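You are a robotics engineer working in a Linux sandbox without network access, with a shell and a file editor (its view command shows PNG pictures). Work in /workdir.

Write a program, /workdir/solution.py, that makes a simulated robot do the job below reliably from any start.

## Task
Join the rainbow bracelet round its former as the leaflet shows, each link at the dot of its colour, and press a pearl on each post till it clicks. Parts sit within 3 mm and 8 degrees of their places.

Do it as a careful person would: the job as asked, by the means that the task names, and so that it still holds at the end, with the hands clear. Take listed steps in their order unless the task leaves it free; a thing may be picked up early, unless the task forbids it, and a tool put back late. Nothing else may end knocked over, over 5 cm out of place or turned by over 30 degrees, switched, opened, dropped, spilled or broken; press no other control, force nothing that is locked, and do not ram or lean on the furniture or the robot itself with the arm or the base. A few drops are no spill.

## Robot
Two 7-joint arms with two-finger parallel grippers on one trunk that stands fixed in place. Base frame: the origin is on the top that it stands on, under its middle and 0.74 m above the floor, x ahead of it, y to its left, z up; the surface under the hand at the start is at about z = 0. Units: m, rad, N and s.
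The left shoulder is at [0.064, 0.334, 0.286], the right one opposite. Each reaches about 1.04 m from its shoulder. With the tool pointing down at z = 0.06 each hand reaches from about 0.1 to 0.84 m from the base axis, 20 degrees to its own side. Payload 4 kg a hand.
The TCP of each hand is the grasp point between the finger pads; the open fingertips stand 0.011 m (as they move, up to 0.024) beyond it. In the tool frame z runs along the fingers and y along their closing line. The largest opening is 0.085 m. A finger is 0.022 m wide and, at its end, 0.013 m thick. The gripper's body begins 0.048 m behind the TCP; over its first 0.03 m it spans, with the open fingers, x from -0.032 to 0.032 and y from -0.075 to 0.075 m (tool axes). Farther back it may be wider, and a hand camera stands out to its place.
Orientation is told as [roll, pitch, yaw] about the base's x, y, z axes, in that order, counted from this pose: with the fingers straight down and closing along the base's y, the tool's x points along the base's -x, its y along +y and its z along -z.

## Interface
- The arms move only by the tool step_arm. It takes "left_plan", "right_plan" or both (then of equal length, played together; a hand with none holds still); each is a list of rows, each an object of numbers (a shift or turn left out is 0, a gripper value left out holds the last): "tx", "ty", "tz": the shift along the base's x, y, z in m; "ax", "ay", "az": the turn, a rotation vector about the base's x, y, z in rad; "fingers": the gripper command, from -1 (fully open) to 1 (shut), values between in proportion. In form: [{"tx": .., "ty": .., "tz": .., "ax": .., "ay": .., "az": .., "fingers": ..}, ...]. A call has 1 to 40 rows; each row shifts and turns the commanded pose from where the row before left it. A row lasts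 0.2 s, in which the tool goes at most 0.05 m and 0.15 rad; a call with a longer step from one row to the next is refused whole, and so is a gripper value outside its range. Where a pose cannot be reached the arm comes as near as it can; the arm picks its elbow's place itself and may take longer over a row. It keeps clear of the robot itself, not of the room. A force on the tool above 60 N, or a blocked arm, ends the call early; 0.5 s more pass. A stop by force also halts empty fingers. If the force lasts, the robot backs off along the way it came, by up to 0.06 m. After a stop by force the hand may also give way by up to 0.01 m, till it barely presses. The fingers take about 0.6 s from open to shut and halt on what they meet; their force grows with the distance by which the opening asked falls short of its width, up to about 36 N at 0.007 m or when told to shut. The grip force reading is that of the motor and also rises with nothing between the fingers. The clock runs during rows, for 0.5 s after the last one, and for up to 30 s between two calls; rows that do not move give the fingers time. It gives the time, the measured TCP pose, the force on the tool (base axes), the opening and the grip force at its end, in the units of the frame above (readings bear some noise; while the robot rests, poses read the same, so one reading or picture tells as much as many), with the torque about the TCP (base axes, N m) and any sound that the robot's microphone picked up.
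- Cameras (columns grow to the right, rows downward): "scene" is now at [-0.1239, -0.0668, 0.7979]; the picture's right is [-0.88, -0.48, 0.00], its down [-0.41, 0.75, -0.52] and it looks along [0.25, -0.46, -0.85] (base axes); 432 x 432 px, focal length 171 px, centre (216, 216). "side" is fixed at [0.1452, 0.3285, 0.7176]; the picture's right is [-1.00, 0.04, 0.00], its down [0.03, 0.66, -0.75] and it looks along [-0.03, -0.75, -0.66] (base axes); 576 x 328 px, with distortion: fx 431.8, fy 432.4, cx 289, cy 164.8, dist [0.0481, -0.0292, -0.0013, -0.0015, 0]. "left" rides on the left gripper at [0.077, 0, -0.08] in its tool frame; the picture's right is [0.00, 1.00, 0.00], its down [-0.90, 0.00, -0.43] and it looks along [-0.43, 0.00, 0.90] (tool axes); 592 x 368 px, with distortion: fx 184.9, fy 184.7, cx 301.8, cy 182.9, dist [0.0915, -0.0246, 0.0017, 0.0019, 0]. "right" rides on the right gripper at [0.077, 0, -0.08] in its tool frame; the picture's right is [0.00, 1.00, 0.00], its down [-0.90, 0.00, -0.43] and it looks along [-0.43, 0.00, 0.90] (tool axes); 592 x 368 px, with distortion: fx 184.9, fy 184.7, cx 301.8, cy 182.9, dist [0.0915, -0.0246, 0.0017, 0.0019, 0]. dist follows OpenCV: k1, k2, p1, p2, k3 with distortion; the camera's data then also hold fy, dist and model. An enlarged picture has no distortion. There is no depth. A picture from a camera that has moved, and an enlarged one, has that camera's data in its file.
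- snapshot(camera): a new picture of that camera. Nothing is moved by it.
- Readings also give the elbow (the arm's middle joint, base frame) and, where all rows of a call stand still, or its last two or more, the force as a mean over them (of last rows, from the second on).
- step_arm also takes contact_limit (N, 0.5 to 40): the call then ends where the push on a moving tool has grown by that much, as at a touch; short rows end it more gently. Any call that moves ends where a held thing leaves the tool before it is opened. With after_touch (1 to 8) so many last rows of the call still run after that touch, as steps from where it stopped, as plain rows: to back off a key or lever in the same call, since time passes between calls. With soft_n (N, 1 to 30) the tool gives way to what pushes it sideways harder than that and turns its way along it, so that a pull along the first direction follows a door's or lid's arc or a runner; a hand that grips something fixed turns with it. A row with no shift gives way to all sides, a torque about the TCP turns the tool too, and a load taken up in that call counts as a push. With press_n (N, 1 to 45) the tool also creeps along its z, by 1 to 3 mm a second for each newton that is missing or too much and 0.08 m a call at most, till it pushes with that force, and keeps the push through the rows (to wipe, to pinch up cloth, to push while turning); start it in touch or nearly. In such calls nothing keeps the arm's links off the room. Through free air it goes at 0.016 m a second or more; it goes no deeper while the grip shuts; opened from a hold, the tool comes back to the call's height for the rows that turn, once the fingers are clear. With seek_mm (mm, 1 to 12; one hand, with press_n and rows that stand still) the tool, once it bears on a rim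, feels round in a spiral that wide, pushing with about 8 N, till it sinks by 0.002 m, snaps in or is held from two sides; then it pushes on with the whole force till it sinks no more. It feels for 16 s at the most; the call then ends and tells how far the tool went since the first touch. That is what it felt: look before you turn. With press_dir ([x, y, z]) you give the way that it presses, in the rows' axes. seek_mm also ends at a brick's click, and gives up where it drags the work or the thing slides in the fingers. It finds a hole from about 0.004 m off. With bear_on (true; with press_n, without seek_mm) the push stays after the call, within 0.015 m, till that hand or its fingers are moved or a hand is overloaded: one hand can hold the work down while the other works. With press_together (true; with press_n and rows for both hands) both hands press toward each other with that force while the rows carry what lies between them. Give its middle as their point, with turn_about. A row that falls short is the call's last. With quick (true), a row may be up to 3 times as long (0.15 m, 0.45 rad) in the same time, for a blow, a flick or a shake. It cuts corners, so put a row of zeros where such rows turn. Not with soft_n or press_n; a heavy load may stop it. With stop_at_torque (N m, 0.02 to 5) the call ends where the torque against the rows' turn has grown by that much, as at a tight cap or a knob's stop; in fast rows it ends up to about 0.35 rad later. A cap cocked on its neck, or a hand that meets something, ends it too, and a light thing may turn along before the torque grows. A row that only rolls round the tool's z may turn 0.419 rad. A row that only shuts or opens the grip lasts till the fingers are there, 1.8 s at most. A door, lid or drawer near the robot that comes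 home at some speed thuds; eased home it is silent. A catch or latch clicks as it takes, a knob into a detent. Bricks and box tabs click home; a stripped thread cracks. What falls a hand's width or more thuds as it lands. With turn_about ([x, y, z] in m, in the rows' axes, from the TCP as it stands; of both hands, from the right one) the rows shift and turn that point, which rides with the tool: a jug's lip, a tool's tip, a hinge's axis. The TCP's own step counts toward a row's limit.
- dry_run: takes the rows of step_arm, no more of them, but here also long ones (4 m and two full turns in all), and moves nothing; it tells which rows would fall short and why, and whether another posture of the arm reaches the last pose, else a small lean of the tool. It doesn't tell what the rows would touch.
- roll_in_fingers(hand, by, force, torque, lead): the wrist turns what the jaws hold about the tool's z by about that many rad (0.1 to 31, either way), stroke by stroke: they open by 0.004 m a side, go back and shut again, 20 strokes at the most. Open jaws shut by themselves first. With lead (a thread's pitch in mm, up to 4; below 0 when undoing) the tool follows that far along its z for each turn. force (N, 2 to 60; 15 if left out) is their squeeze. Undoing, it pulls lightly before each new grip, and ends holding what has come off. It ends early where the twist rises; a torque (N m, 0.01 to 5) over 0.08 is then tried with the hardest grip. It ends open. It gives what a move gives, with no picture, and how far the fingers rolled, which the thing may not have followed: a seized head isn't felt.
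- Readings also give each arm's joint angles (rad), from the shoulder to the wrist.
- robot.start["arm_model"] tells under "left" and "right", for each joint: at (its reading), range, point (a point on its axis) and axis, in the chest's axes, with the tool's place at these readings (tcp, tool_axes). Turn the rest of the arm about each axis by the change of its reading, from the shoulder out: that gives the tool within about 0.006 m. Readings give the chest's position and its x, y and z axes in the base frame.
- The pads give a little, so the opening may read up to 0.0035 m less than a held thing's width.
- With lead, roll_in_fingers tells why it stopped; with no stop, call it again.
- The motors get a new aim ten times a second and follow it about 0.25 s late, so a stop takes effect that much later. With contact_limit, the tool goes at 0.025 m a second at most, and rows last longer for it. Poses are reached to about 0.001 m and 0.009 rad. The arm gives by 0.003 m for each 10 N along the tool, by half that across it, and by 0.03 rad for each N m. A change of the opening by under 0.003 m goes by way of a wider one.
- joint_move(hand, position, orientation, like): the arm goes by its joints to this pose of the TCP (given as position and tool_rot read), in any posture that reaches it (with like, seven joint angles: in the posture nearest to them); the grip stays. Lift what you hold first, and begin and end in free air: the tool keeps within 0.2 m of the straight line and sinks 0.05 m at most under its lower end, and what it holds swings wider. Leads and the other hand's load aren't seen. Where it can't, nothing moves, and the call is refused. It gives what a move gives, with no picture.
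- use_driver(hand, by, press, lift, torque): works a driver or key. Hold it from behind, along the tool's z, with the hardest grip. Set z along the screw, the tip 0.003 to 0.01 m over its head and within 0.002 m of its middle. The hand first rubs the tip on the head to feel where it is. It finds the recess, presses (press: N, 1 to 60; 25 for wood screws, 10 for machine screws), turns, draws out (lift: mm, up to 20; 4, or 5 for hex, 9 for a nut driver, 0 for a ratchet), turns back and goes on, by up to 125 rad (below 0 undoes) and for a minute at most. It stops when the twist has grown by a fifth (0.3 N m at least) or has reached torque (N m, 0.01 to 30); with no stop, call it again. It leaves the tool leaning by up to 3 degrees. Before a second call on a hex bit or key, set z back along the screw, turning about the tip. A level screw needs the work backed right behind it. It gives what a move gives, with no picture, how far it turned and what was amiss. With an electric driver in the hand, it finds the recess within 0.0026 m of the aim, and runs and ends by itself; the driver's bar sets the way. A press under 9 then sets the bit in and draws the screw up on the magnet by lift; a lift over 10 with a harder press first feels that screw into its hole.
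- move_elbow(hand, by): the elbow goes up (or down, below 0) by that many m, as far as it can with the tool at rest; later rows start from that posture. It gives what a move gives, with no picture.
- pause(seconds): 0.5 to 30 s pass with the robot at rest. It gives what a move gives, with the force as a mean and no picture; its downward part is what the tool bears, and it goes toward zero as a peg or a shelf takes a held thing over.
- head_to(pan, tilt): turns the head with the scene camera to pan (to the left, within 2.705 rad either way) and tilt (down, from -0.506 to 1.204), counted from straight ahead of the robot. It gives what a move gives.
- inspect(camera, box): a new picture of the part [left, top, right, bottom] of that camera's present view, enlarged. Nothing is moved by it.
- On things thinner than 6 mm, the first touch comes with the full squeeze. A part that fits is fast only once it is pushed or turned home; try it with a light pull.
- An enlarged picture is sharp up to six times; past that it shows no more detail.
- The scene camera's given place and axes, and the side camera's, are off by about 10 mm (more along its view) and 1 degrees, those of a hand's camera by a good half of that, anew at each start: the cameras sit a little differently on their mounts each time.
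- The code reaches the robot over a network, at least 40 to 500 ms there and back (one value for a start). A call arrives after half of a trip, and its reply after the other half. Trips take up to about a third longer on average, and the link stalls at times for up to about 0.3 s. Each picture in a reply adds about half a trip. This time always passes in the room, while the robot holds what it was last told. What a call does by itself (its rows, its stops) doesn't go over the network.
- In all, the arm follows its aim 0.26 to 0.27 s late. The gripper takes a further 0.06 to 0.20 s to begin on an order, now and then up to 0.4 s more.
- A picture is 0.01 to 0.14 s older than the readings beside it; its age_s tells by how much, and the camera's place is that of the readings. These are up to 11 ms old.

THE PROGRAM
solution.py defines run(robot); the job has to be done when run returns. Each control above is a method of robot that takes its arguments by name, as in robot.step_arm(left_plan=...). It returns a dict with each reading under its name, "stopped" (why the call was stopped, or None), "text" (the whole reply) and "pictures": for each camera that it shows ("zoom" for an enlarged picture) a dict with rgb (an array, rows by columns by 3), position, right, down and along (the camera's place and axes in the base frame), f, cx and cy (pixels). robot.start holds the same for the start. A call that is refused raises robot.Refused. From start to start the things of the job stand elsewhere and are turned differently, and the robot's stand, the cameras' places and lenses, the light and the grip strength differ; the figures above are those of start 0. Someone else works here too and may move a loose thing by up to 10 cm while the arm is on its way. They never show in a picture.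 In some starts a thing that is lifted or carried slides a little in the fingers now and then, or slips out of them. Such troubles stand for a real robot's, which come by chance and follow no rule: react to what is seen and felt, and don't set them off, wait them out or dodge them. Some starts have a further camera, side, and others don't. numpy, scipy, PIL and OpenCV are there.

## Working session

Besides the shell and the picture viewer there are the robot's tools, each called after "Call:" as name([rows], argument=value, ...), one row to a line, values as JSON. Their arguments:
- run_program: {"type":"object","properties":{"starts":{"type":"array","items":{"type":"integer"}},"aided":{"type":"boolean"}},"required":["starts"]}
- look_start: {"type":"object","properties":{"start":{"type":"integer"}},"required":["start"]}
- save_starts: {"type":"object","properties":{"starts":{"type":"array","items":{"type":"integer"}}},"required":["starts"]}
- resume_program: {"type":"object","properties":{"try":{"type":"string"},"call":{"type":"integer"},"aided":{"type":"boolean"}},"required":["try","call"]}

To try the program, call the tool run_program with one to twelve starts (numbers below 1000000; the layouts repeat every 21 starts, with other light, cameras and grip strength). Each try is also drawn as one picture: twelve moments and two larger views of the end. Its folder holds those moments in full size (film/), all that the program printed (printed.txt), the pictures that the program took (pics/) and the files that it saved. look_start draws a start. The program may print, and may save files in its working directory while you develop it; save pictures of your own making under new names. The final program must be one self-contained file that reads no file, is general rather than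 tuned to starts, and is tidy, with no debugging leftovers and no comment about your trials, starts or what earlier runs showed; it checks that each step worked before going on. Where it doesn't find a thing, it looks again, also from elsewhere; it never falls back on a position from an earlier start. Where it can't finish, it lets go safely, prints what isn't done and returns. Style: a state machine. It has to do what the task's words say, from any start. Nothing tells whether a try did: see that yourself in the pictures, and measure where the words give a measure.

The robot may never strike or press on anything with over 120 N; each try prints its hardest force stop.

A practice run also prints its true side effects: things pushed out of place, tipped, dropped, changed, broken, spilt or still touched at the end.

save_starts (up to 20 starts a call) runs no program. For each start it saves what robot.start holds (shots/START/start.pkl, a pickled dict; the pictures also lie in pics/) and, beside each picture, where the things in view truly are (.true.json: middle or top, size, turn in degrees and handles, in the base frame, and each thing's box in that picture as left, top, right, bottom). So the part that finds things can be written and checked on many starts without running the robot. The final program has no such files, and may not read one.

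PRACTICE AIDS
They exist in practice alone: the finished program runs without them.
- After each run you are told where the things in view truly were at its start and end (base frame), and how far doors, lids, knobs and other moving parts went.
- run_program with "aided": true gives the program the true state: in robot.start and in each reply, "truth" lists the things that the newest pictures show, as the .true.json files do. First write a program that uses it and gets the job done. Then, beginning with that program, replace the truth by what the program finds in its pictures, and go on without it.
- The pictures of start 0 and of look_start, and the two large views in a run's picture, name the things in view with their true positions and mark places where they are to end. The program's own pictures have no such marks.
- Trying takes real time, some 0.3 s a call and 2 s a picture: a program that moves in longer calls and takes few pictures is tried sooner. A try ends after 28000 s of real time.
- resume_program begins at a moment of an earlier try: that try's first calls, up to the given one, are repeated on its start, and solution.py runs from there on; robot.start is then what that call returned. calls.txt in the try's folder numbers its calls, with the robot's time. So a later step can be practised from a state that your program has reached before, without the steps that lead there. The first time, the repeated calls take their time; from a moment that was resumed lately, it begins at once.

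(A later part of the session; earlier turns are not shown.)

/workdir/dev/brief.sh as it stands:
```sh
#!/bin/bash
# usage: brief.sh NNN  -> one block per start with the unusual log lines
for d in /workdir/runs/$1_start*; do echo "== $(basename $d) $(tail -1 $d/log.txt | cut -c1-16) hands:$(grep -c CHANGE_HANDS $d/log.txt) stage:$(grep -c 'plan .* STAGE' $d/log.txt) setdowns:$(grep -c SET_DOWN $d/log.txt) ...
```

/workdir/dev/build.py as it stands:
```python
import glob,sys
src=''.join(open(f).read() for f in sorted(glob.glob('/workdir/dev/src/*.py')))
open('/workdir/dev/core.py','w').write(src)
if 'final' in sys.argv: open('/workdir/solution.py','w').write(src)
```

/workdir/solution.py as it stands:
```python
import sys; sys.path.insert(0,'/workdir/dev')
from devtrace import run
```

```bash
cd /workdir && cat dev/src/60_job.py; cat dev/devtrace.py
```

```text
# ---------------------------------------------------------------- the job

CLEAR_HEIGHT = 0.34
TOUCH_FORCE, CLICK_FORCES = 4.0, (14.0, 25.0)
MOST_ATTEMPTS, MOST_TROUBLES = 12, 40
# Where a part is aimed on each further try to set it over its posts or pins.
TRIALS = np.array([(0, 0, 0), (0, 0, 0), *polar(0.9 * MM, np.array([0, 180, 90, 270]) * DEG)])

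Step = namedtuple("Step", "name kind seat")


class Job:
    """The state machine. Each state is a method that does one thing, checks it, and returns the next state."""

    def __init__(self, robot):
        readings = dict(robot.start)
        self.robot, self.hands = robot, [Hand(robot, side, readings) for side in ("left", "right")]
        self.scene = Scene(self.hands)
        self.planner = Planner(self.scene)
        self.lookout = Lookout(robot, self.scene, self.planner)
        self.rough_centre, self.formers = None, {}
        self.step = self.transfer = None
        self.risked = None  # The working pose that the hand is bound for, to be shunned if that goes wrong.
        self.bracelet_views = []
        self.attempts, self.troubles, self.trial = Counter(), 0, 0

    def run(self):
        state = self.get_ready
        while state:
            try:
                state = state()
            except (Hindered, self.robot.Refused) as trouble:
                print(f"{state.__name__}: {trouble}")
                self.troubles += 1
                state = self.recover if self.troubles < MOST_TROUBLES + 3 else None
        left = [step.name for step in self.open_steps()] if self.scene.former is not None else ["the former wasn't found"]
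        print("Not done: " + ", ".join(left) if left else "The bracelet is finished.")

    @property
    def hand(self):
        """The hand at work; the other is parked."""
        return self.hands[0]

    @property
    def load(self):
        return apply(self.transfer.hold.held, self.transfer.part.shape.corners[::3])

    def steps(self):
        """The leaflet's steps. Of the posts, those in the tightest corner get their pearls first."""
        former = self.scene.former
        posts = sorted(enumerate(pearl_seats(former), 1), key=lambda post: self.scene.tall_distance(post[1][:3, 3]).round(2))
        return ([Step(f"{colour} link", colour, seat_of(former, colour)) for colour in ("red", *LEAFLET_ORDER)]
                + [Step(f"pearl {number}", "pearl", seat) for number, seat in posts])

    def seated_in(self, step):
        return [part for part in self.scene.known_parts
                if part.seated and part.kind == step.kind and mismatch(part, step.seat)[0] < 12 * MM]

    def open_steps(self):
        return [step for step in self.steps() if not any(part.clicked or step.kind != "pearl" for part in self.seated_in(step))]

    def loose_parts(self):
        return [part for part in self.scene.parts if part.kind == self.step.kind and not part.seated]

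    def seats(self):
        """The ways in which the part of this step can be left in its seat.

        Close by something tall, the hand gains room if the part leans away from it; let go, the part rights itself.
        """
        kind, seat = self.step.kind, self.scene.on_posts(self.step.kind, self.step.seat)
        if kind == "pearl":
            angles = np.arange(72) * 5 * DEG
            tightest = angles[self.scene.tall_distance(apply(seat, polar(0.01, angles))).argmin()]
            return ([Goal(seat @ turn(z=yaw), 0.0, 0.0, True) for yaw in YAWS]
                    + [Goal(seat @ turn(z=tightest + yaw) @ turn(x=roll, y=-askew), 4 * MM, 1 + 6 * np.hypot(roll, askew), True)
                       for yaw, roll, askew in itertools.product(*np.array([(-4, 0, 4), (-5, 0, 5), (10, 12.5, 15)]) * DEG)])
        if kind in POST_COLOURS:
            return [Goal(resting(POST_LINK, seat @ turn(y=-askew), seat[2, 3]), 0.0, 9 * askew, True) for askew in (0, 5 * DEG, 8 * DEG)]
        # Fingers on a hole link's ends have to let go over its neighbours; it then slides down the posts.
        return [Goal(seat, drop, 30 * drop, True) for drop in (0.0, 11.5 * MM)]

    def park(self, hand):
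        hand.swing(self.planner.route(hand, np.r_[PARKED, hand.joints[6]]))

    def set_fingers(self, opening):
        """Open or shut the empty fingers, where there is room for that."""
        hand = self.hand
        roomy = self.planner.roomy(hand, hand.aim, opening)
        if not np.allclose(roomy, hand.aim):
            hand.move([roomy], 8 * MM)
        hand.open(opening)

    def measure_load(self):
        """See how the part sits in the fingers; tell whether it is seen there."""
        hand, (_, part, hold, *_) = self.hand, self.transfer
        held = self.lookout.find_in_fingers(hand, part, hold.held)
        if held is not None:
            self.transfer, part.pose = self.transfer._replace(hold=hold._replace(held=held)), hand.pose @ held
        return held is not None

    def redirect(self, goals, spare=0.0):
        """Make the best of these goals that of the part in the fingers; tell whether one of them can be reached."""
        hand, (_, part, hold, *_) = self.hand, self.transfer
        transfer = self.planner.transfer(hand, part, [hold._replace(cost=0.0, joints=hand.joints)], goals, spare)
        self.transfer = transfer or self.transfer
        return transfer is not None

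    def press_till_click(self):
        hand = self.hand
        for force in CLICK_FORCES:
            if "snap" not in hand.heard:
                hand.feel([shift(z=-force * MM) @ hand.aim], force, 2 * MM)
        return "snap" in hand.heard

    # ---- states: getting ready

    def get_ready(self):
        """Raise both hands, find the former with the head, and park the arm that stands nearer to it."""
        for hand in self.hands:
            if hand.pose[2, 3] < CLEAR_HEIGHT:
                hand.rise(CLEAR_HEIGHT - hand.pose[2, 3])
        self.rough_centre = self.lookout.scan_for_former()
        if self.rough_centre is None:
            for hand in self.hands:
                self.park(hand)
            self.rough_centre = self.lookout.scan_for_former()
        if self.rough_centre is None:
            return None
        self.hands.sort(key=lambda hand: -norm(hand.arm.foot - self.rough_centre))
        self.park(self.hands[1])
        return self.take_over

    def take_over(self):
        """Let the working hand measure the former, once, and see the scene as its camera does."""
        scene, hand = self.scene, self.hand
        if not hand.calibrated:
            self.formers[hand] = self.lookout.calibrate(hand, self.rough_centre)
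            if not hand.calibrated:
                raise Hindered("the former's dots could not be measured")
        earlier, scene.former, self.bracelet_views = scene.former, self.formers[hand], []
        if earlier is None:
            starter = scene.links["red"]
            starter.pose, starter.seated = seat_of(scene.former, "red"), True
            return self.choose
        for part in scene.known_parts:
            part.pose = scene.former @ inverse(earlier) @ part.pose
        return self.choose

    def change_hands(self):
        self.park(self.hand)
        self.hands.reverse()
        return self.take_over

    # ---- states: moving one part

    def choose(self):
        """Plan the next move for the first step that is still open."""
        steps = self.open_steps()
        links = [step for step in steps if step.kind != "pearl"]
        steps = [step for step in links[:1] or steps if self.attempts[step.name] < MOST_ATTEMPTS]
        if not steps or self.troubles >= MOST_TROUBLES:
            return self.check_all
        self.step = steps[0]
        self.attempts[self.step.name] += 1
        if self.seated_in(self.step):
            return self.press_on
        parts = sorted((part for part in self.loose_parts() if part.pose is not None),
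                       key=lambda part: norm(part.middle - self.step.seat[:3, 3]))
        self.transfer = self.planner.choose(self.hands, parts, self.seats()) if parts else None
        if self.transfer is None:
            return self.search
        return self.approach if self.transfer.hand is self.hand else self.change_hands

    def search(self):
        self.scene.forget_loose_parts()
        self.set_fingers(FULL_OPENING)
        self.lookout.search(self.hand, self.loose_parts())
        return self.choose

    def approach(self):
        """Bring the open fingers over the part and see whether it still lies as planned."""
        hand, (_, part, hold, *_) = self.hand, self.transfer
        self.set_fingers(hold.grip.width + GRIP_PLAY)
        self.risked = hold.tool
        hand.swing(self.planner.way_over(hand, hold.tool, hold.joints))
        planned = part.pose = hold.tool @ hold.held
        part.pose = self.lookout.find_again(hand, part)
        if part.pose is None:
            return self.search
        return self.pick if mismatch(part, planned)[0] < 3.5 * MM else self.choose

    def pick(self):
        hand, (_, part, hold, *_) = self.hand, self.transfer
        tool = part.pose @ inverse(hold.held)
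        if hand.feel([shift(z=-6 * MM) @ self.planner.hover(hand, tool), tool], TOUCH_FORCE):
            hand.grip()
            if -3 * MM < hand.opening - hold.grip.width < 1.5 * MM:
                self.risked, self.trial = None, 0
                hand.move(self.planner.way_out(hand, self.load), 8 * MM)
                return self.carry
            hand.open(hold.grip.width + GRIP_PLAY)
        raise Hindered(f"the fingers did not close on the {part.kind} part as planned")

    def carry(self):
        hand, (_, _, hold, goal, joints, _) = self.hand, self.transfer
        self.risked = shift(z=goal.drop) @ goal.pose @ inverse(hold.held)
        hand.swing(self.planner.way_over(hand, self.risked, joints, self.load))
        return self.align

    def align(self):
        """See how the part sits in the fingers and where the posts stand, and aim accordingly."""
        hand, scene, goal = self.hand, self.scene, self.transfer.goal
        if not self.measure_load():
            return self.let_go
        part = self.transfer.part
        if goal.is_seat and part.shape is not POST_LINK:
            view = hand.look(scene.centre + LINK_HEIGHT * UP, 0.12)
            view.screens.append(Part(part.kind, part.pose).hides)
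            self.lookout.measure_seated(self.bracelet_views + [view], [scene.links[colour] for colour in POST_COLOURS])
            goal = goal._replace(pose=scene.on_posts(part.kind, goal.pose))
        return self.set_down if self.redirect([goal], LEAST_GAP) else self.replan

    def replan(self):
        """Find another goal for the part as it is held."""
        self.trial += 1
        if self.trial < len(TRIALS) and (self.redirect(self.seats())
                                         or self.redirect(self.planner.stopovers(self.hand, self.transfer.part, self.seats()))):
            return self.carry
        return self.let_go

    def set_down(self):
        """Lower the part by touch. How deep it gets tells whether it has gone over its posts or pins."""
        hand, (_, part, hold, goal, *_) = self.hand, self.transfer
        tool = shift(*TRIALS[self.trial] + goal.drop * UP) @ goal.pose @ inverse(hold.held)
        over = self.planner.hover(hand, tool, self.load)
        self.bracelet_views = []
        hand.feel([shift(z=-6 * MM) @ over, shift(z=0 if goal.drop else -4 * MM) @ tool], TOUCH_FORCE, 2.5 * MM)
        short = hand.pose[2, 3] - tool[2, 3]
        if goal.is_seat and part.shape is PEARL and not goal.drop:
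            done = short < 4 * MM and self.press_till_click()
        else:
            done = short < (1.8 * MM if goal.is_seat else 4 * MM)
        if done:
            return self.release
        hand.move(self.planner.way_out(hand, self.load), 6 * MM)
        self.trial += 1
        return self.align if self.trial < len(TRIALS) else self.let_go

    def release(self):
        hand, (_, part, hold, goal, *_) = self.hand, self.transfer
        hand.open(hold.grip.width + RELEASE_PLAY)
        part.pose = self.scene.on_posts(part.kind, self.step.seat) if goal.is_seat else goal.pose
        part.seated, part.clicked, self.risked = goal.is_seat, "snap" in hand.heard, None
        hand.move(self.planner.way_out(hand), 6 * MM)
        if goal.is_seat:
            return self.inspect
        return self.search if goal.drop else self.choose

    def press_on(self):
        """Press a pearl that sits loosely on its post with the shut fingertips."""
        hand, pearl = self.hand, self.seated_in(self.step)[0]
        self.risked, joints = self.planner.press(hand, pearl)
        self.set_fingers(0.0)
        hand.swing(self.planner.way_over(hand, self.risked, joints))
        hand.heard, self.bracelet_views = "", []
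        hand.feel([shift(z=-6 * MM) @ self.planner.hover(hand, self.risked), shift(z=-5 * MM) @ self.risked], TOUCH_FORCE, 2.5 * MM)
        pearl.clicked = abs(hand.pose[2, 3] - self.risked[2, 3]) < 4 * MM and self.press_till_click()
        if not pearl.clicked:
            raise Hindered("the pearl did not click")
        self.risked = None
        hand.move(self.planner.way_out(hand), 6 * MM)
        return self.choose

    # ---- states: checking and recovering

    def misplaced(self, views):
        """The parts of the bracelet that these pictures don't show in their seats."""
        seated = [(part, step.seat) for step in self.steps() for part in self.seated_in(step)]
        unseen = self.lookout.measure_seated(views, [part for part, _ in seated])
        return [part for part, seat in seated if part in unseen
                or np.any(np.array(mismatch(part, seat)) > (3 * MM, 6 * MM if part.shape is PEARL else 1.5 * MM))]

    def inspect(self):
        self.bracelet_views = [self.hand.look(self.scene.centre + LINK_HEIGHT * UP, 0.12)]
        return self.inspect_closely if self.transfer.part in self.misplaced(self.bracelet_views) else self.choose

    def inspect_closely(self):
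        """Look at the bracelet from two sides; what isn't in its seat counts as a loose part again."""
        hand, centre = self.hand, self.scene.centre + LINK_HEIGHT * UP
        self.set_fingers(FULL_OPENING)
        self.bracelet_views = [hand.look(centre, 0.12) for _ in self.lookout.views_round(hand, centre, (0.19, 0.19), 0.05)]
        for part in self.misplaced(self.bracelet_views):
            print(f"the {part.kind} part isn't in its seat")
            part.pose, part.seated, part.clicked = None, False, False
        return self.choose

    def recover(self):
        """After a step that failed: go on with what is still held, or get the fingers free and look at everything anew."""
        hand = self.hand
        hand.rest()
        if self.risked is not None:
            self.planner.shunned.append(self.risked)
            self.risked = None
        if self.scene.former is None:
            return self.get_ready
        if not hand.calibrated:
            return self.take_over
        if hand.grip_width is not None and hand.opening > 3 * MM:
            hand.grip_width = hand.opening
            hand.move(self.planner.way_out(hand, self.load), 6 * MM)
            return self.replan if self.measure_load() else self.let_go
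        hand.grip_width = None
        hand.move(self.planner.way_out(hand), 6 * MM)
        self.scene.forget_loose_parts()
        return self.inspect_closely

    def let_go(self):
        """Put whatever the fingers hold gently down on the bare table."""
        hand, (_, part, hold, *_) = self.hand, self.transfer
        part.pose = hand.pose @ hold.held
        places = [resting(part.shape, pose(spot) @ turn(z=yaw) @ shift(*-part.middle) @ part.pose, spot[2])
                  for spot in self.scene.free_spots(part) for yaw in YAWS]
        if self.redirect([Goal(place, 5 * MM, 0.0, False) for place in places], LEAST_GAP):
            tool = self.transfer.goal.pose @ inverse(hold.held)
            hand.swing(self.planner.way_over(hand, tool, self.transfer.joints, self.load))
        hand.feel([shift(z=-hand.pose[2, 3]) @ hand.aim], TOUCH_FORCE, 3 * MM)
        hand.open(hand.opening + RELEASE_PLAY)
        return self.recover

    def check_all(self):
        """Look over the finished work once more, then take the hand away."""
        before = len(self.open_steps())
        self.inspect_closely()
        if len(self.open_steps()) > before and self.troubles < MOST_TROUBLES:
            return self.choose
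        next(self.lookout.views_round(self.hand, self.scene.centre, (0.4, 0.3), 0.0), None)
        return None


def run(robot):
    Job(robot).run()
"""Development wrapper: runs core.run with logging into log.txt / data.pkl (not part of the final program)."""
import sys,time,pickle,traceback,functools
sys.path.insert(0,'/workdir/dev')
import core
from core import *
def show(T): return None if T is None else '('+' '.join(f'{x:.1f}' for x in T[:3,3]*1e3)+' | '+' '.join(f'{x:.1f}' for x in Rotation.from_matrix(T[:3,:3]).as_euler('xyz',degrees=True))+')'
def run(robot,hook=None):
    LOG=open('log.txt','w'); D=dict(views=[],fits=[]); J=[None]; calls=[0]
    def now(): return J[0].hands[0].readings['time'] if J[0] else 0
    def log(*a): print(f'{now():6.1f} c{calls[0]}',*a,file=LOG,flush=True)
    class R:
        Refused=robot.Refused; start=robot.start
        def __getattr__(s,n):
            def f(**k):
                calls[0]+=1
                try: r=getattr(robot,n)(**k)
                except robot.Refused as e:
                    log('  REFUSED',n,str(e)[:150])
                    if n=='joint_move':
                        h=[x for x in J[0].hands if x.side==k['hand']][0]; G=h.arm.forward(np.array([k['like']]))[0][0]
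                        log('     from',np.round(h.joints,3).tolist(),'to',np.round(k['like'],3).tolist(),'open',h.opening,show(h.pose),show(G))
                        S=[h.aim]+interpolate(h.aim,G,0.03,0.1); rows=[dict(zip(('tx','ty','tz','ax','ay','az'),np.concatenate(difference(a,b)).tolist())) for a,b in zip(S,S[1:])][:40]
                        try: log('     dry',len(rows),robot.dry_run(**{h.side+'_plan':rows})['text'][:700].replace('\n',' / '))
                        except Exception as e2: log('dry failed',e2)
                    raise
                h=[l for l in r['text'].splitlines() if l.startswith('heard')]
                if h or (r.get('stopped') and 'as much as was asked' not in r['stopped']): log('    <',n,'stopped:',str(r.get('stopped'))[:160] if 'as much as' not in str(r.get('stopped')) else '',*h)
                return r
            return f
    def wrap(cls,name,after):
        f=getattr(cls,name)
        @functools.wraps(f)
        def g(*a,**k):
            t=time.process_time(); r=f(*a,**k); after(r,time.process_time()-t,*a,**k); return r
        setattr(cls,name,g)
    for n in 'get_ready take_over change_hands choose search approach pick carry align set_down release inspect inspect_closely recover let_go check_all press_on replan'.split():
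        if not hasattr(Job,n): continue
        def mk(n,f):
            @functools.wraps(f)
            def g(s):
                J[0]=s; log(n.upper(),s.hand.side[0],s.step.name if s.step else '')
                if hook: hook(s,n,log)
                try: return f(s)
                except Hindered as e: log('  !! Hindered',e); raise
            return g
        setattr(Job,n,mk(n,getattr(Job,n)))
    def looked(v,dt,h,point=None,span=0):
        v.id=len(D['views']); D['views'].append(dict(png=cv2.imencode('.png',v.rgb)[1],told=v.told,focal=v.focal,centre=v.centre,dist=v.distortion,opening=h.opening,tool=v.tool,mount=h.mount,side=h.side,truth=h.readings.get('truth'),call=calls[0],time=now()))
    wrap(Hand,'look',looked)
    def fitted(r,dt,views,kind,start,freedom,spreads=None,others=(),axes=np.eye(3)):
        D['fits'].append(dict(views=[v.id for v in views],kind=kind,start=start,freedom=freedom,pose=r.pose,score=r.score,others=[(o.kind,o.pose) for o in others],by=sys._getframe(2).f_code.co_name))
    wrap(core,'fit_shape',fitted)
    def lastfits(n0): return ' '.join(f"{f['score']:.2f}" for f in D['fits'][n0:][:8])
    mark=[0]
    def since():
        s=lastfits(mark[0]); mark[0]=len(D['fits']); return f"v{len(D['views'])-1} [{s}]"
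    def rel(T): return show(inverse(J[0].scene.former)@T) if T is not None else None
    wrap(core,'calibrate',lambda r,dt,*a: log('  calibrated',np.round(r[0]*1e3,1),show(r[1]),round(r[2],2)))
    wrap(core,'find_leaflet',lambda r,dt,*a: log('  leaflet',show(r),f'{dt:.1f}s'))
    wrap(Lookout,'identify',lambda r,dt,s,v,kind,p: log('  identify',kind,show(r[0].pose),r[1],since()))
    wrap(Lookout,'examine',lambda r,dt,s,h,part: log('  examine',part.kind,show(part.pose),since()))
    wrap(Lookout,'find_again',lambda r,dt,s,h,part: log('  again',show(r),'was',show(part.pose),since()))
    def infing(r,dt,s,h,part,held):
        if r is None: return log('  in fingers: none',since())
        d=apply(r,part.shape.middle)-apply(held,part.shape.middle)
        log('  in fingers moved',np.round(d*1e3,1),np.round(difference(held,r)[1]/DEG,1),f'open {h.opening*1e3:.1f}',since())
    wrap(Lookout,'find_in_fingers',infing)
    def measured(r,dt,s,views,parts):
        o=[]
        for p in parts:
            seat=min((st.seat for st in J[0].steps() if st.kind==p.kind),key=lambda S:norm(S[:3,3]-p.pose[:3,3])); a,b=mismatch(p,seat); o.append(f"{p.kind[:2]}{'?' if p in r else ''} {a*1e3:.1f}/{b*1e3:.1f}")
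        n0=mark[0]; mark[0]=len(D['fits']); log('  ring',' '.join(o),[v.id for v in views],' '.join(f"{f['score']:.2f}" for f in D['fits'][n0:]),f'{dt:.1f}s')
    wrap(Lookout,'measure_seated',measured)
    def chosen(t,dt,*a):
        if t is None: return log('  no plan',f'{dt:.1f}s')
        pick=t.hold.tool
        log(f"  plan {t.hand.side} {'seat' if t.goal.is_seat else 'STAGE '+show(t.goal.pose)} w{t.hold.grip.width*1e3:.0f} tilt {tilt(t.goal.pose)/DEG:.0f} lean {np.degrees(np.arctan2(-pick[2,0],-pick[2,2])):.0f} drop {t.goal.drop*1e3:.0f} cost {t.cost:.2f} {dt:.1f}s")
    wrap(Planner,'choose',chosen)
    def felt(r,dt,h,goals,force,length=0):
        d=difference(goals[-1],h.pose); log(f'  feel {force} reached {r} off',np.round(d[0]*1e3,1),np.round(d[1]/DEG,1),'F',h._read('ft_force'),f'open {h.opening*1e3:.1f}')
    wrap(Hand,'feel',felt)
    wrap(Hand,'grip',lambda r,dt,h: log(f'  gripped {h.opening*1e3:.1f}'))
    try: core.run(R())
    except Exception: log(traceback.format_exc()); print(traceback.format_exc()[-600:])
    finally:
        log('END'); pickle.dump(D,open('data.pkl','wb'))
```

```bash
cd /workdir && python3 dev/build.py
```

```text
(no output)
```

Call:
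run_program(starts=[33,41,54,62,25,35,37,29], aided=true)

```text
start 33: the program ran to its end; ended at 1569 s after 633 calls; force stops 1, the hardest at 60 N; side effects: none; picture: runs/026_start33/film.png
truly, at the start (base frame, m): bracelet link middle [0.222, -0.489, 0.011], turned 50.0 degrees; bracelet link middle [0.116, -0.152, 0.015], turned 72.0 degrees; bracelet link middle [0.11, -0.214, 0.011], turned -135.0 degrees; bracelet link middle [0.101, -0.43, 0.015], turned 83.0 degrees; bracelet link middle [0.327, -0.564, 0.011], turned 64.0 degrees; pearl cap middle [0.246, -0.218, 0.011], turned -58.0 degrees; pearl cap middle [0.272, -0.26, 0.011], turned -58.0 degrees; pearl cap middle [0.299, -0.303, 0.011], turned -58.0 degrees; pearl cap middle [0.325, -0.345, 0.011], turned -58.0 degrees; pearl cap middle [0.352, -0.387, 0.011], turned -58.0 degrees; pearl cap middle [0.379, -0.43, 0.011], turned -58.0 degrees; rainbow bracelet leaflet middle [0.392, -0.081, 0.133], turned -40.0 degrees; felt pearl pad middle [0.312, -0.324, 0.003], turned -58.0 degrees; sealed paste pot middle [0.813, -0.389, 0.042], turned -45.0 degrees; masking tape roll middle [0.757, -0.304, 0.012], turned -45.0 degrees; starter link middle [0.179, -0.316, 0.027], turned 45.0 degrees
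truly, at the end (base frame, m): bracelet link middle [0.188, -0.349, 0.023], turned -15.0 degrees; bracelet link middle [0.164, -0.372, 0.027], turned -75.0 degrees; bracelet link middle [0.132, -0.364, 0.023], turned -135.0 degrees; bracelet link middle [0.123, -0.331, 0.027], turned 165.0 degrees; bracelet link middle [0.147, -0.307, 0.023], turned 105.0 degrees; pearl cap middle [0.165, -0.305, 0.039], turned -44.0 degrees; pearl cap middle [0.146, -0.375, 0.039], turned -163.0 degrees; pearl cap middle [0.121, -0.349, 0.039], turned -130.0 degrees; pearl cap middle [0.19, -0.33, 0.039], turned -73.0 degrees; pearl cap middle [0.13, -0.314, 0.039], turned -161.0 degrees; pearl cap middle [0.379, -0.43, 0.011], turned -58.0 degrees; starter link middle [0.179, -0.316, 0.027], turned 45.0 degrees; felt pearl pad middle [0.312, -0.324, 0.003], turned -58.0 degrees; rainbow bracelet leaflet middle [0.392, -0.081, 0.133], turned -40.0 degrees
carry: the part has slipped from its grip
press_on: the pearl did not click
press_on: the pearl did not click
Not done: pearl 3

start 41: the program ran to its end; ended at 936 s after 356 calls; force stops 0; side effects: none; picture: runs/026_start41/film.png
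truly, at the start (base frame, m): bracelet link middle [0.206, -0.489, 0.011], turned 32.0 degrees; bracelet link middle [0.132, -0.195, 0.015], turned 56.0 degrees; bracelet link middle [-0.005, -0.222, 0.011], turned -115.0 degrees; bracelet link middle [0.304, -0.384, 0.015], turned 95.0 degrees; bracelet link middle [0.424, -0.474, 0.011], turned 45.0 degrees; pearl cap middle [0.204, -0.162, 0.011], turned -43.0 degrees; pearl cap middle [0.241, -0.196, 0.011], turned -43.0 degrees; pearl cap middle [0.277, -0.23, 0.011], turned -43.0 degrees; pearl cap middle [0.313, -0.265, 0.011], turned -43.0 degrees; pearl cap middle [0.35, -0.299, 0.011], turned -43.0 degrees; pearl cap middle [0.386, -0.333, 0.011], turned -43.0 degrees; rainbow bracelet leaflet middle [0.451, -0.151, 0.133], turned -53.0 degrees; felt pearl pad middle [0.295, -0.248, 0.003], turned -43.0 degrees
truly, at the end (base frame, m): bracelet link middle [0.189, -0.348, 0.023], turned -15.0 degrees; bracelet link middle [0.165, -0.372, 0.027], turned -75.0 degrees; bracelet link middle [0.133, -0.363, 0.023], turned -135.0 degrees; bracelet link middle [0.123, -0.331, 0.027], turned 165.0 degrees; bracelet link middle [0.147, -0.307, 0.023], turned 105.0 degrees; pearl cap middle [0.191, -0.33, 0.039], turned 1.0 degrees; pearl cap middle [0.165, -0.305, 0.039], turned -29.0 degrees; pearl cap middle [0.147, -0.374, 0.039], turned -147.0 degrees; pearl cap middle [0.121, -0.349, 0.039], turned -39.0 degrees; pearl cap middle [0.13, -0.314, 0.039], turned -179.0 degrees; pearl cap middle [0.182, -0.365, 0.039], turned -88.0 degrees; starter link middle [0.18, -0.316, 0.027], turned 45.0 degrees; felt pearl pad middle [0.296, -0.246, 0.003], turned -43.0 degrees; rainbow bracelet leaflet middle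 [0.451, -0.151, 0.133], turned -53.0 degrees
press_on: the pearl did not click
The bracelet is finished.

start 54: the program ran to its end; ended at 1033 s after 425 calls; force stops 0; side effects: none; picture: runs/026_start54/film.png
truly, at the start (base frame, m): bracelet link middle [0.223, -0.488, 0.011], turned 50.0 degrees; bracelet link middle [0.116, -0.151, 0.015], turned 72.0 degrees; bracelet link middle [0.11, -0.214, 0.011], turned -135.0 degrees; bracelet link middle [0.101, -0.43, 0.015], turned 83.0 degrees; bracelet link middle [0.327, -0.564, 0.011], turned 64.0 degrees; pearl cap middle [0.246, -0.218, 0.011], turned -58.0 degrees; pearl cap middle [0.272, -0.26, 0.011], turned -58.0 degrees; pearl cap middle [0.299, -0.303, 0.011], turned -58.0 degrees; pearl cap middle [0.326, -0.345, 0.011], turned -58.0 degrees; pearl cap middle [0.352, -0.387, 0.011], turned -58.0 degrees; pearl cap middle [0.379, -0.43, 0.011], turned -58.0 degrees; rainbow bracelet leaflet middle [0.392, -0.08, 0.133], turned -40.0 degrees; felt pearl pad middle [0.312, -0.324, 0.003], turned -58.0 degrees
truly, at the end (base frame, m): bracelet link middle [0.188, -0.349, 0.023], turned -14.0 degrees; bracelet link middle [0.164, -0.372, 0.027], turned -75.0 degrees; bracelet link middle [0.132, -0.364, 0.023], turned -135.0 degrees; bracelet link middle [0.123, -0.331, 0.027], turned 165.0 degrees; bracelet link middle [0.147, -0.307, 0.023], turned 105.0 degrees; pearl cap middle [0.165, -0.305, 0.039], turned -45.0 degrees; pearl cap middle [0.146, -0.374, 0.039], turned -163.0 degrees; pearl cap middle [0.121, -0.349, 0.041], turned -64.0 degrees; pearl cap middle [0.19, -0.33, 0.039], turned -73.0 degrees; pearl cap middle [0.181, -0.365, 0.039], turned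 -73.0 degrees; pearl cap middle [0.13, -0.314, 0.039], turned -163.0 degrees; starter link middle [0.18, -0.316, 0.027], turned 44.0 degrees; felt pearl pad middle [0.312, -0.324, 0.003], turned -58.0 degrees; rainbow bracelet leaflet middle [0.392, -0.08, 0.133], turned -40.0 degrees
press_on: the pearl did not click
press_on: the fingertips can't get at the pearl
press_on: the fingertips can't get at the pearl
press_on: the fingertips can't get at the pearl
press_on: the fingertips can't get at the pearl
press_on: the fingertips can't get at the pearl
press_on: the fingertips can't get at the pearl
press_on: the fingertips can't get at the pearl
press_on: the fingertips can't get at the pearl
press_on: the fingertips can't get at the pearl
Not done: pearl 5

start 62: the program ran to its end; ended at 822 s after 350 calls; force stops 0; side effects: none; picture: runs/026_start62/film.png
truly, at the start (base frame, m): bracelet link middle [0.206, -0.489, 0.011], turned 32.0 degrees; bracelet link middle [0.132, -0.195, 0.015], turned 55.0 degrees; bracelet link middle [-0.005, -0.222, 0.011], turned -115.0 degrees; bracelet link middle [0.304, -0.385, 0.015], turned 95.0 degrees; bracelet link middle [0.424, -0.474, 0.011], turned 45.0 degrees; pearl cap middle [0.204, -0.162, 0.011], turned -43.0 degrees; pearl cap middle [0.24, -0.196, 0.011], turned -43.0 degrees; pearl cap middle [0.277, -0.231, 0.011], turned -43.0 degrees; pearl cap middle [0.313, -0.265, 0.011], turned -43.0 degrees; pearl cap middle [0.349, -0.299, 0.011], turned -43.0 degrees; pearl cap middle [0.386, -0.334, 0.011], turned -43.0 degrees; rainbow bracelet leaflet middle [0.45, -0.151, 0.133], turned -53.0 degrees
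truly, at the end (base frame, m): bracelet link middle [0.206, -0.489, 0.011], turned 32.0 degrees; bracelet link middle [0.132, -0.195, 0.015], turned 55.0 degrees; bracelet link middle [-0.005, -0.222, 0.011], turned -115.0 degrees; bracelet link middle [0.334, -0.542, 0.015], turned -152.0 degrees; bracelet link middle [0.424, -0.474, 0.011], turned 45.0 degrees; pearl cap middle [0.204, -0.162, 0.011], turned -43.0 degrees; pearl cap middle [0.24, -0.196, 0.011], turned -43.0 degrees; pearl cap middle [0.277, -0.231, 0.011], turned -43.0 degrees; pearl cap middle [0.313, -0.265, 0.011], turned -43.0 degrees; pearl cap middle [0.349, -0.299, 0.011], turned -43.0 degrees; pearl cap middle [0.386, -0.334, 0.011], turned -43.0 degrees; starter link middle [0.179, -0.316, 0.027], turned 45.0 degrees; felt pearl pad middle [0.295, -0.248, 0.003], turned -43.0 degrees; rainbow bracelet leaflet middle [0.45, -0.151, 0.133], turned -53.0 degrees
Not done: blue link, yellow link, orange link, green link, purple link, pearl 5, pearl 6, pearl 4, pearl 1, pearl 2, pearl 3

start 25: the program ran to its end; ended at 747 s after 332 calls; force stops 0; side effects: none; picture: runs/026_start25/film.png
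truly, at the start (base frame, m): bracelet link middle [0.186, -0.41, 0.011], turned 17.0 degrees; bracelet link middle [0.1, -0.077, 0.015], turned 50.0 degrees; bracelet link middle [0.038, -0.086, 0.011], turned -148.0 degrees; bracelet link middle [0.237, -0.349, 0.015], turned 85.0 degrees; bracelet link middle [0.273, -0.482, 0.011], turned 57.0 degrees; pearl cap middle [0.201, -0.157, 0.011], turned -49.0 degrees; pearl cap middle [0.233, -0.195, 0.011], turned -49.0 degrees; pearl cap middle [0.266, -0.232, 0.011], turned -49.0 degrees; pearl cap middle [0.299, -0.27, 0.011], turned -49.0 degrees; pearl cap middle [0.331, -0.308, 0.011], turned -49.0 degrees; pearl cap middle [0.364, -0.346, 0.011], turned -49.0 degrees; rainbow bracelet leaflet middle [0.328, 0.002, 0.133], turned -51.0 degrees; felt pearl pad middle [0.282, -0.251, 0.003], turned -49.0 degrees
truly, at the end (base frame, m): bracelet link middle [0.188, -0.278, 0.023], turned -15.0 degrees; bracelet link middle [0.164, -0.301, 0.027], turned -75.0 degrees; bracelet link middle [0.132, -0.293, 0.023], turned -135.0 degrees; bracelet link middle [0.124, -0.26, 0.027], turned 165.0 degrees; bracelet link middle [0.147, -0.236, 0.023], turned 105.0 degrees; pearl cap middle [0.131, -0.243, 0.039], turned -5.0 degrees; pearl cap middle [0.121, -0.278, 0.039], turned 25.0 degrees; pearl cap middle [0.146, -0.304, 0.039], turned -154.0 degrees; pearl cap middle [0.181, -0.295, 0.039], turned -66.0 degrees; pearl cap middle [0.165, -0.234, 0.039], turned -92.0 degrees; pearl cap middle [0.191, -0.259, 0.039], turned -34.0 degrees; starter link middle [0.18, -0.245, 0.027], turned 45.0 degrees; felt pearl pad middle [0.282, -0.251, 0.003], turned -49.0 degrees; rainbow bracelet leaflet middle [0.328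, 0.002, 0.133], turned -51.0 degrees
The bracelet is finished.

start 35: the program ran to its end; ended at 713 s after 299 calls; force stops 0; side effects: none; picture: runs/026_start35/film.png
truly, at the start (base frame, m): bracelet link middle [0.276, -0.33, 0.011], turned 20.0 degrees; bracelet link middle [0.061, -0.095, 0.015], turned 66.0 degrees; bracelet link middle [0.004, -0.123, 0.011], turned -147.0 degrees; bracelet link middle [0.147, -0.387, 0.015], turned 101.0 degrees; bracelet link middle [0.312, -0.481, 0.011], turned 64.0 degrees; pearl cap middle [0.175, -0.036, 0.011], turned -53.0 degrees; pearl cap middle [0.205, -0.076, 0.011], turned -53.0 degrees; pearl cap middle [0.234, -0.116, 0.011], turned -53.0 degrees; pearl cap middle [0.264, -0.156, 0.011], turned -53.0 degrees; pearl cap middle [0.294, -0.196, 0.011], turned -53.0 degrees; pearl cap middle [0.324, -0.237, 0.011], turned -53.0 degrees; rainbow bracelet leaflet middle [0.336, 0.038, 0.133], turned -48.0 degrees; felt pearl pad middle [0.249, -0.136, 0.003], turned -53.0 degrees; starter link middle [0.179, -0.245, 0.027], turned 45.0 degrees
truly, at the end (base frame, m): bracelet link middle [0.188, -0.278, 0.023], turned -15.0 degrees; bracelet link middle [0.164, -0.301, 0.027], turned -75.0 degrees; bracelet link middle [0.132, -0.293, 0.023], turned -135.0 degrees; bracelet link middle [0.123, -0.26, 0.027], turned 165.0 degrees; bracelet link middle [0.147, -0.237, 0.023], turned 105.0 degrees; pearl cap middle [0.191, -0.26, 0.039], turned -68.0 degrees; pearl cap middle [0.165, -0.234, 0.039], turned -39.0 degrees; pearl cap middle [0.13, -0.244, 0.039], turned 22.0 degrees; pearl cap middle [0.121, -0.278, 0.039], turned 20.0 degrees; pearl cap middle [0.146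, -0.304, 0.039], turned -158.0 degrees; pearl cap middle [0.181, -0.295, 0.039], turned -68.0 degrees; starter link middle [0.18, -0.245, 0.027], turned 45.0 degrees; felt pearl pad middle [0.249, -0.136, 0.003], turned -53.0 degrees; rainbow bracelet leaflet middle [0.336, 0.038, 0.133], turned -48.0 degrees
The bracelet is finished.

start 37: the program ran to its end; ended at 900 s after 363 calls; force stops 0; side effects: none; picture: runs/026_start37/film.png
truly, at the start (base frame, m): bracelet link middle [0.245, -0.377, 0.011], turned 32.0 degrees; bracelet link middle [0.072, -0.116, 0.015], turned 64.0 degrees; bracelet link middle [0.004, -0.224, 0.011], turned -159.0 degrees; bracelet link middle [0.352, -0.363, 0.015], turned 87.0 degrees; bracelet link middle [0.323, -0.458, 0.011], turned 25.0 degrees; pearl cap middle [0.162, -0.084, 0.011], turned -49.0 degrees; pearl cap middle [0.195, -0.121, 0.011], turned -49.0 degrees; pearl cap middle [0.227, -0.159, 0.011], turned -49.0 degrees; pearl cap middle [0.26, -0.197, 0.011], turned -49.0 degrees; pearl cap middle [0.293, -0.235, 0.011], turned -49.0 degrees; pearl cap middle [0.325, -0.273, 0.011], turned -49.0 degrees; rainbow bracelet leaflet middle [0.445, -0.148, 0.133], turned -48.0 degrees; felt pearl pad middle [0.244, -0.178, 0.003], turned -49.0 degrees
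truly, at the end (base frame, m): bracelet link middle [0.188, -0.278, 0.023], turned -17.0 degrees; bracelet link middle [0.164, -0.301, 0.027], turned -75.0 degrees; bracelet link middle [0.132, -0.292, 0.023], turned -136.0 degrees; bracelet link middle [0.123, -0.26, 0.027], turned 165.0 degrees; bracelet link middle [0.147, -0.236, 0.023], turned 104.0 degrees; pearl cap middle [0.191, -0.26, 0.039], turned -126.0 degrees; pearl cap middle [0.165, -0.234, 0.039], turned -35.0 degrees; pearl cap middle [0.13, -0.243, 0.039], turned -92.0 degrees; pearl cap middle [0.146, -0.304, 0.039], turned 0.0 degrees; pearl cap middle [0.121, -0.278, 0.039], turned 57.0 degrees; pearl cap middle [0.181, -0.294, 0.039], turned 26.0 degrees; starter link middle [0.18, -0.245, 0.027], turned 45.0 degrees; felt pearl pad middle [0.244, -0.178, 0.003], turned -49.0 degrees; rainbow bracelet leaflet middle [0.445, -0.148, 0.133], turned -48.0 degrees
The bracelet is finished.

start 29: the program ran to its end; ended at 535 s after 252 calls; force stops 0; side effects: none; picture: runs/026_start29/film.png
truly, at the start (base frame, m): bracelet link middle [0.457, 0.209, 0.011], turned 178.0 degrees; bracelet link middle [0.315, -0.125, 0.015], turned -179.0 degrees; bracelet link middle [0.401, -0.165, 0.011], turned 24.0 degrees; bracelet link middle [0.406, 0.191, 0.015], turned -137.0 degrees; bracelet link middle [0.423, 0.285, 0.011], turned -145.0 degrees; pearl cap middle [0.317, -0.039, 0.011], turned 91.0 degrees; pearl cap middle [0.316, 0.011, 0.011], turned 91.0 degrees; pearl cap middle [0.315, 0.061, 0.011], turned 91.0 degrees; pearl cap middle [0.314, 0.111, 0.011], turned 91.0 degrees; pearl cap middle [0.313, 0.161, 0.011], turned 91.0 degrees; pearl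 cap middle [0.312, 0.211, 0.011], turned 91.0 degrees; starter link middle [0.396, 0.05, 0.027], turned -180.0 degrees; felt pearl pad middle [0.315, 0.086, 0.003], turned 91.0 degrees; rainbow bracelet leaflet middle [0.169, -0.023, 0.133], turned 89.0 degrees
truly, at the end (base frame, m): bracelet link middle [0.414, 0.079, 0.023], turned 120.0 degrees; bracelet link middle [0.447, 0.079, 0.027], turned 60.0 degrees; bracelet link middle [0.464, 0.051, 0.023], turned 0.0 degrees; bracelet link middle [0.447, 0.021, 0.027], turned -59.0 degrees; bracelet link middle [0.413, 0.021, 0.023], turned -120.0 degrees; pearl cap middle [0.43, 0.014, 0.039], turned 91.0 degrees; pearl cap middle [0.399, 0.032, 0.039], turned 31.0 degrees; pearl cap middle [0.399, 0.068, 0.039], turned 92.0 degrees; pearl cap middle [0.43, 0.086, 0.039], turned 92.0 degrees; pearl cap middle [0.461, 0.068, 0.039], turned 32.0 degrees; pearl cap middle [0.461, 0.032, 0.039], turned 63.0 degrees; starter link middle [0.397, 0.05, 0.027], turned 180.0 degrees; rainbow bracelet leaflet middle [0.169, -0.023, 0.133], turned 89.0 degrees; felt pearl pad middle [0.315, 0.086, 0.003], turned 91.0 degrees; sealed paste pot middle [0.0, 0.55, 0.042], turned 90.0 degrees; masking tape roll middle [-0.02, 0.45, 0.012], turned 90.0 degrees
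The bracelet is finished.
```

```bash
cd /workdir && bash dev/brief.sh 026 200 14
```

```text
== 026_start25  746.9 c332 END hands:2 stage:3 setdowns:12 picks:12 searches:2 close:1 | The bracelet is finished.
 358.7 c159   again None was (39.5 -84.4 0.3 | 0.2 -0.2 -147.3) v38 [0.01]
== 026_start29  535.4 c252 END hands:0 stage:0 setdowns:11 picks:11 searches:1 close:1 | The bracelet is finished.
== 026_start33 1568.7 c633 END hands:4 stage:1 setdowns:17 picks:13 searches:16 close:5 | Not done: pearl 3
  90.2 c51   examine orange None v20 [0.35 0.09 0.18 0.19 0.24 0.14 0.09 0.07]
 277.2 c117     < joint_move stopped: stopped (left hand): the held thing left the tool; the commanded pose is now the measured one
 282.9 c117   !! Hindered the part has slipped from its grip
 469.2 c210 LET_GO r orange link
 527.9 c246   examine pearl (128.8 -309.8 17.0 | -48.7 75.5 -127.7) v78 [0.59 0.68 0.67 0.54 0.61 0.67 0.68 0.65]
 814.0 c354   !! Hindered the pearl did not click
 853.7 c370     < step_arm stopped: stopped in row 12 (left hand): the force on the tool passed its limit at 60 N (the readings are from after the stop); the commanded pose is now the measured one
 856.6 c370   !! Hindered the pearl did not click
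 925.6 c403   examine pearl (123.7 -352.7 17.4 | 178.1 75.2 -39.0) v112 [0.00 0.00 0.00 0.02 0.00 0.81 0.00 0.28]
1147.1 c481   no plan 9.1s
1176.0 c493   examine pearl (164.8 -304.4 13.4 | 1.0 0.4 -0.2) v132 [0.86 0.84 0.86 0.81 0.85 0.81 0.84 0.74]
1176.0 c493   no plan 9.0s
1205.0 c504   examine pearl (169.4 -304.8 18.5 | 154.6 89.8 -26.6) v136 [0.81 0.77 0.70 0.76 0.82 0.78 0.85 0.78]
1205.0 c504   no plan 8.8s
== 026_start35  712.8 c299 END hands:0 stage:2 setdowns:14 picks:13 searches:1 close:1 | The bracelet is finished.
== 026_start37  900.3 c363 END hands:1 stage:4 setdowns:14 picks:14 searches:2 close:1 | The bracelet is finished.
 100.0 c49   again None was (352.7 -365.8 0.3 | 0.0 0.0 87.2) v19 [0.00]
== 026_start41  936.2 c356 END hands:2 stage:1 setdowns:14 picks:12 searches:2 close:2 | The bracelet is finished.
 577.3 c221   !! Hindered the pearl did not click
== 026_start54 1032.9 c425 END hands:2 stage:2 setdowns:12 picks:12 searches:2 close:11 | Not done: pearl 5
 531.8 c210   !! Hindered the pearl did not click
 552.1 c220   !! Hindered the fingertips can't get at the pearl
 572.5 c230   !! Hindered the fingertips can't get at the pearl
 592.9 c240   !! Hindered the fingertips can't get at the pearl
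 613.3 c250   !! Hindered the fingertips can't get at the pearl
 634.0 c260   !! Hindered the fingertips can't get at the pearl
 653.9 c270   !! Hindered the fingertips can't get at the pearl
 674.0 c280   !! Hindered the fingertips can't get at the pearl
 694.7 c290   !! Hindered the fingertips can't get at the pearl
 714.7 c300   !! Hindered the fingertips can't get at the pearl
== 026_start62  822.0 c350 END hands:1 stage:4 setdowns:22 picks:7 searches:4 close:4 | Not done: blue link, yellow link, orange link, green link, purple link, pearl 5,
 278.6 c114 LET_GO r blue link
 418.2 c183 LET_GO r blue link
 549.0 c250 LET_GO r blue link
```

```bash
cd /workdir && grep -v "identify" runs/026_start62/log.txt | cut -c1-190 | head -90
```

```text
   0.0 c0 GET_READY l 
   7.9 c4 TAKE_OVER l 
  14.9 c10   leaflet (376.1 -221.1 0.0 | 0.0 0.0 36.0) 1.8s
  59.7 c28   calibrated [-3.   0.4 -9.  -3.8  2.2  2.8] (155.1 -340.3 12.6 | 0.0 0.0 45.2) 0.21
  59.7 c28   leaflet (376.6 -209.7 0.0 | 0.0 0.0 37.7) 2.5s
  59.7 c28 CHOOSE l 
  59.7 c28 SEARCH l blue link
  90.8 c49 CHOOSE l blue link
  90.8 c49   plan right seat w41 tilt 5 lean 40 drop 0 cost 6.50 23.6s
  90.8 c49 CHANGE_HANDS l blue link
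 133.9 c55 TAKE_OVER r blue link
 198.3 c80   calibrated [  0.6   1.   -2.7   3.9   2.2 -24.8] (155.6 -340.3 13.5 | 0.0 0.0 46.1) 0.28
 198.3 c80 CHOOSE r blue link
 198.3 c80   plan right seat w41 tilt 0 lean 40 drop 0 cost 5.92 21.9s
 198.3 c80 APPROACH r blue link
 229.8 c85   again (304.5 -388.0 0.0 | -0.7 -0.1 95.6) was (305.1 -385.0 1.1 | 0.0 0.0 96.0) v29 [0.81]
 229.8 c85 PICK r blue link
 233.3 c86   feel 4.0 reached True off [ 0.3  0.1 -0.3] [-0.  0.  0.] F [ 0.2  0.7 -0.5] open 53.3
 234.9 c87   gripped 41.0
 237.4 c88 CARRY r blue link
 242.7 c90 ALIGN r blue link
 243.9 c92   in fingers moved [-0.5  1.1  0.2] [-1.2  0.2 -0.3] open 41.0 v30 [0.72]
 243.9 c92 SET_DOWN r blue link
 249.4 c93   feel 4.0 reached False off [ 0.8 -0.4  6.5] [-0.1  0.1  0. ] F [ 0.9  0.7 -1.8] open 41.0
 252.4 c94 ALIGN r blue link
 253.6 c96   in fingers moved [ 0.1  0.1 -0.1] [ 1.  -0.1  0.5] open 41.0 v31 [0.74]
 253.6 c96 SET_DOWN r blue link
 256.4 c97   feel 4.0 reached False off [ 1.1 -0.1 45.1] [ 0.2 -0.6 -0.3] F [ 1.1  0.4 -0.5] open 41.0
 257.7 c98 ALIGN r blue link
 258.9 c100   in fingers moved [ 0.1  0.  -0.1] [0.3 0.2 0.2] open 41.0 v32 [0.73]
 258.9 c100 SET_DOWN r blue link
 261.8 c101   feel 4.0 reached False off [ 0.3  0.7 37.1] [ 0.1 -0.  -0. ] F [ 2.3 -0.7 -0.6] open 41.0
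 263.6 c102 ALIGN r blue link
 264.8 c104   in fingers moved [ 0.3 -0.  -0.2] [0.1 1.1 0. ] open 41.0 v33 [0.73]
 264.8 c104 SET_DOWN r blue link
 267.3 c105   feel 4.0 reached False off [ 2.  -1.  43.3] [-0.3 -0.   0.2] F [ 3.5  0.4 -0.7] open 41.0
 268.9 c106 ALIGN r blue link
 270.1 c108   in fingers moved [ 0.6  0.  -0.4] [0.2 2.5 0.1] open 41.0 v34 [0.74]
 270.1 c108 SET_DOWN r blue link
 272.5 c109   feel 4.0 reached False off [ 1.1 -0.4 46.1] [ 0.  -0.4  0.1] F [3.2 0.9 1.2] open 41.0
 273.8 c110 ALIGN r blue link
 275.0 c112   in fingers moved [ 0.2 -0.  -0.2] [0.  0.6 0. ] open 41.0 v35 [0.75]
 275.0 c112 SET_DOWN r blue link
 277.2 c113   feel 4.0 reached False off [ 1.   0.2 44.1] [ 0.1  0.  -0. ] F [ 2.9 -1.5 -0.1] open 41.0
 278.6 c114 LET_GO r blue link
 288.2 c117   feel 4.0 reached False off [ 0.3  0.  34. ] [-0.1  0.   0.1] F [0.3 0.3 1.8] open 41.0
 290.3 c118 RECOVER r blue link
 294.1 c120 INSPECT_CLOSELY r blue link
 314.7 c129   ring re 0.3/-0.6 [36, 37] 0.74 0.3s
 314.7 c129 CHOOSE r blue link
 314.7 c129 SEARCH r blue link
 340.5 c149 CHOOSE r blue link
 340.5 c149   plan right seat w41 tilt 0 lean -40 drop 0 cost 6.40 20.0s
 340.5 c149 APPROACH r blue link
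 373.0 c154   again (258.9 -420.1 0.9 | -0.2 -0.3 136.8) was (259.1 -419.2 1.1 | -0.1 0.1 137.0) v51 [0.90]
 373.0 c154 PICK r blue link
 376.8 c155   feel 4.0 reached True off [-0.2 -0.9 -0.3] [-0.2  0.1  0.2] F [-0.5  0.2  0.2] open 53.2
 378.5 c156   gripped 40.8
 380.9 c157 CARRY r blue link
 385.8 c159 ALIGN r blue link
 387.0 c161   in fingers moved [0.8 0.9 0.2] [-0.4 -0.1  0. ] open 40.8 v52 [0.73]
 387.0 c161 SET_DOWN r blue link
 390.2 c162   feel 4.0 reached False off [ 0.9 -0.7 35.5] [ 0.1 -0.3 -0.2] F [ 1.9  0.1 -1.2] open 40.8
 391.9 c163 ALIGN r blue link
 393.2 c165   in fingers moved [-0.   0.1 -0. ] [-0.4 -0.2 -0.2] open 40.8 v53 [0.75]
 393.2 c165 SET_DOWN r blue link
 395.7 c166   feel 4.0 reached False off [ 1.  -0.4 43.1] [-0.1 -0.1  0.2] F [ 2.4 -1.5 -0.2] open 40.8
 397.2 c167 ALIGN r blue link
 398.4 c169   in fingers moved [-0.1  0.  -0. ] [-0.1 -0.3 -0.1] open 40.8 v54 [0.75]
 398.4 c169 SET_DOWN r blue link
 401.2 c170   feel 4.0 reached False off [ 0.6 -0.1 38. ] [-0.1  0.4  0.2] F [ 1.1 -0.3  0.2] open 40.8
 402.8 c171 ALIGN r blue link
 404.0 c173   in fingers moved [-0.1  0.  -0.1] [-0.1 -0.4 -0. ] open 40.8 v55 [0.77]
 404.0 c173 SET_DOWN r blue link
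 406.5 c174   feel 4.0 reached False off [ 1.6 -0.6 45. ] [-0.1 -0.2  0.1] F [ 2.7  1.4 -0.4] open 40.8
 407.8 c175 ALIGN r blue link
 409.1 c177   in fingers moved [-0. -0. -0.] [ 0.  -0.1  0. ] open 40.8 v56 [0.76]
 409.1 c177 SET_DOWN r blue link
 411.3 c178   feel 4.0 reached False off [ 1.3 -0.1 45.4] [ 0.1 -0.2 -0.3] F [ 1.   1.5 -1.5] open 40.8
 412.7 c179 ALIGN r blue link
 413.9 c181   in fingers moved [-0.  0.  0.] [-0. -0. -0.] open 40.8 v57 [0.77]
 413.9 c181 SET_DOWN r blue link
 416.6 c182   feel 4.0 reached False off [ 1.  -0.6 40.7] [ 0.1 -0.2 -0.1] F [ 0.9 -0.8 -0.1] open 40.8
 418.2 c183 LET_GO r blue link
 427.9 c186   feel 4.0 reached False off [-0.4  0.1 33.5] [-0.1  0.   0.2] F [-0.5  0.4  0.6] open 40.8
 429.4 c187 RECOVER r blue link
 433.2 c189 INSPECT_CLOSELY r blue link
 443.9 c196   ring re 0.3/-0.2 [58, 59] 0.72 0.3s
 443.9 c196 CHOOSE r blue link
 443.9 c196 SEARCH r blue link
```

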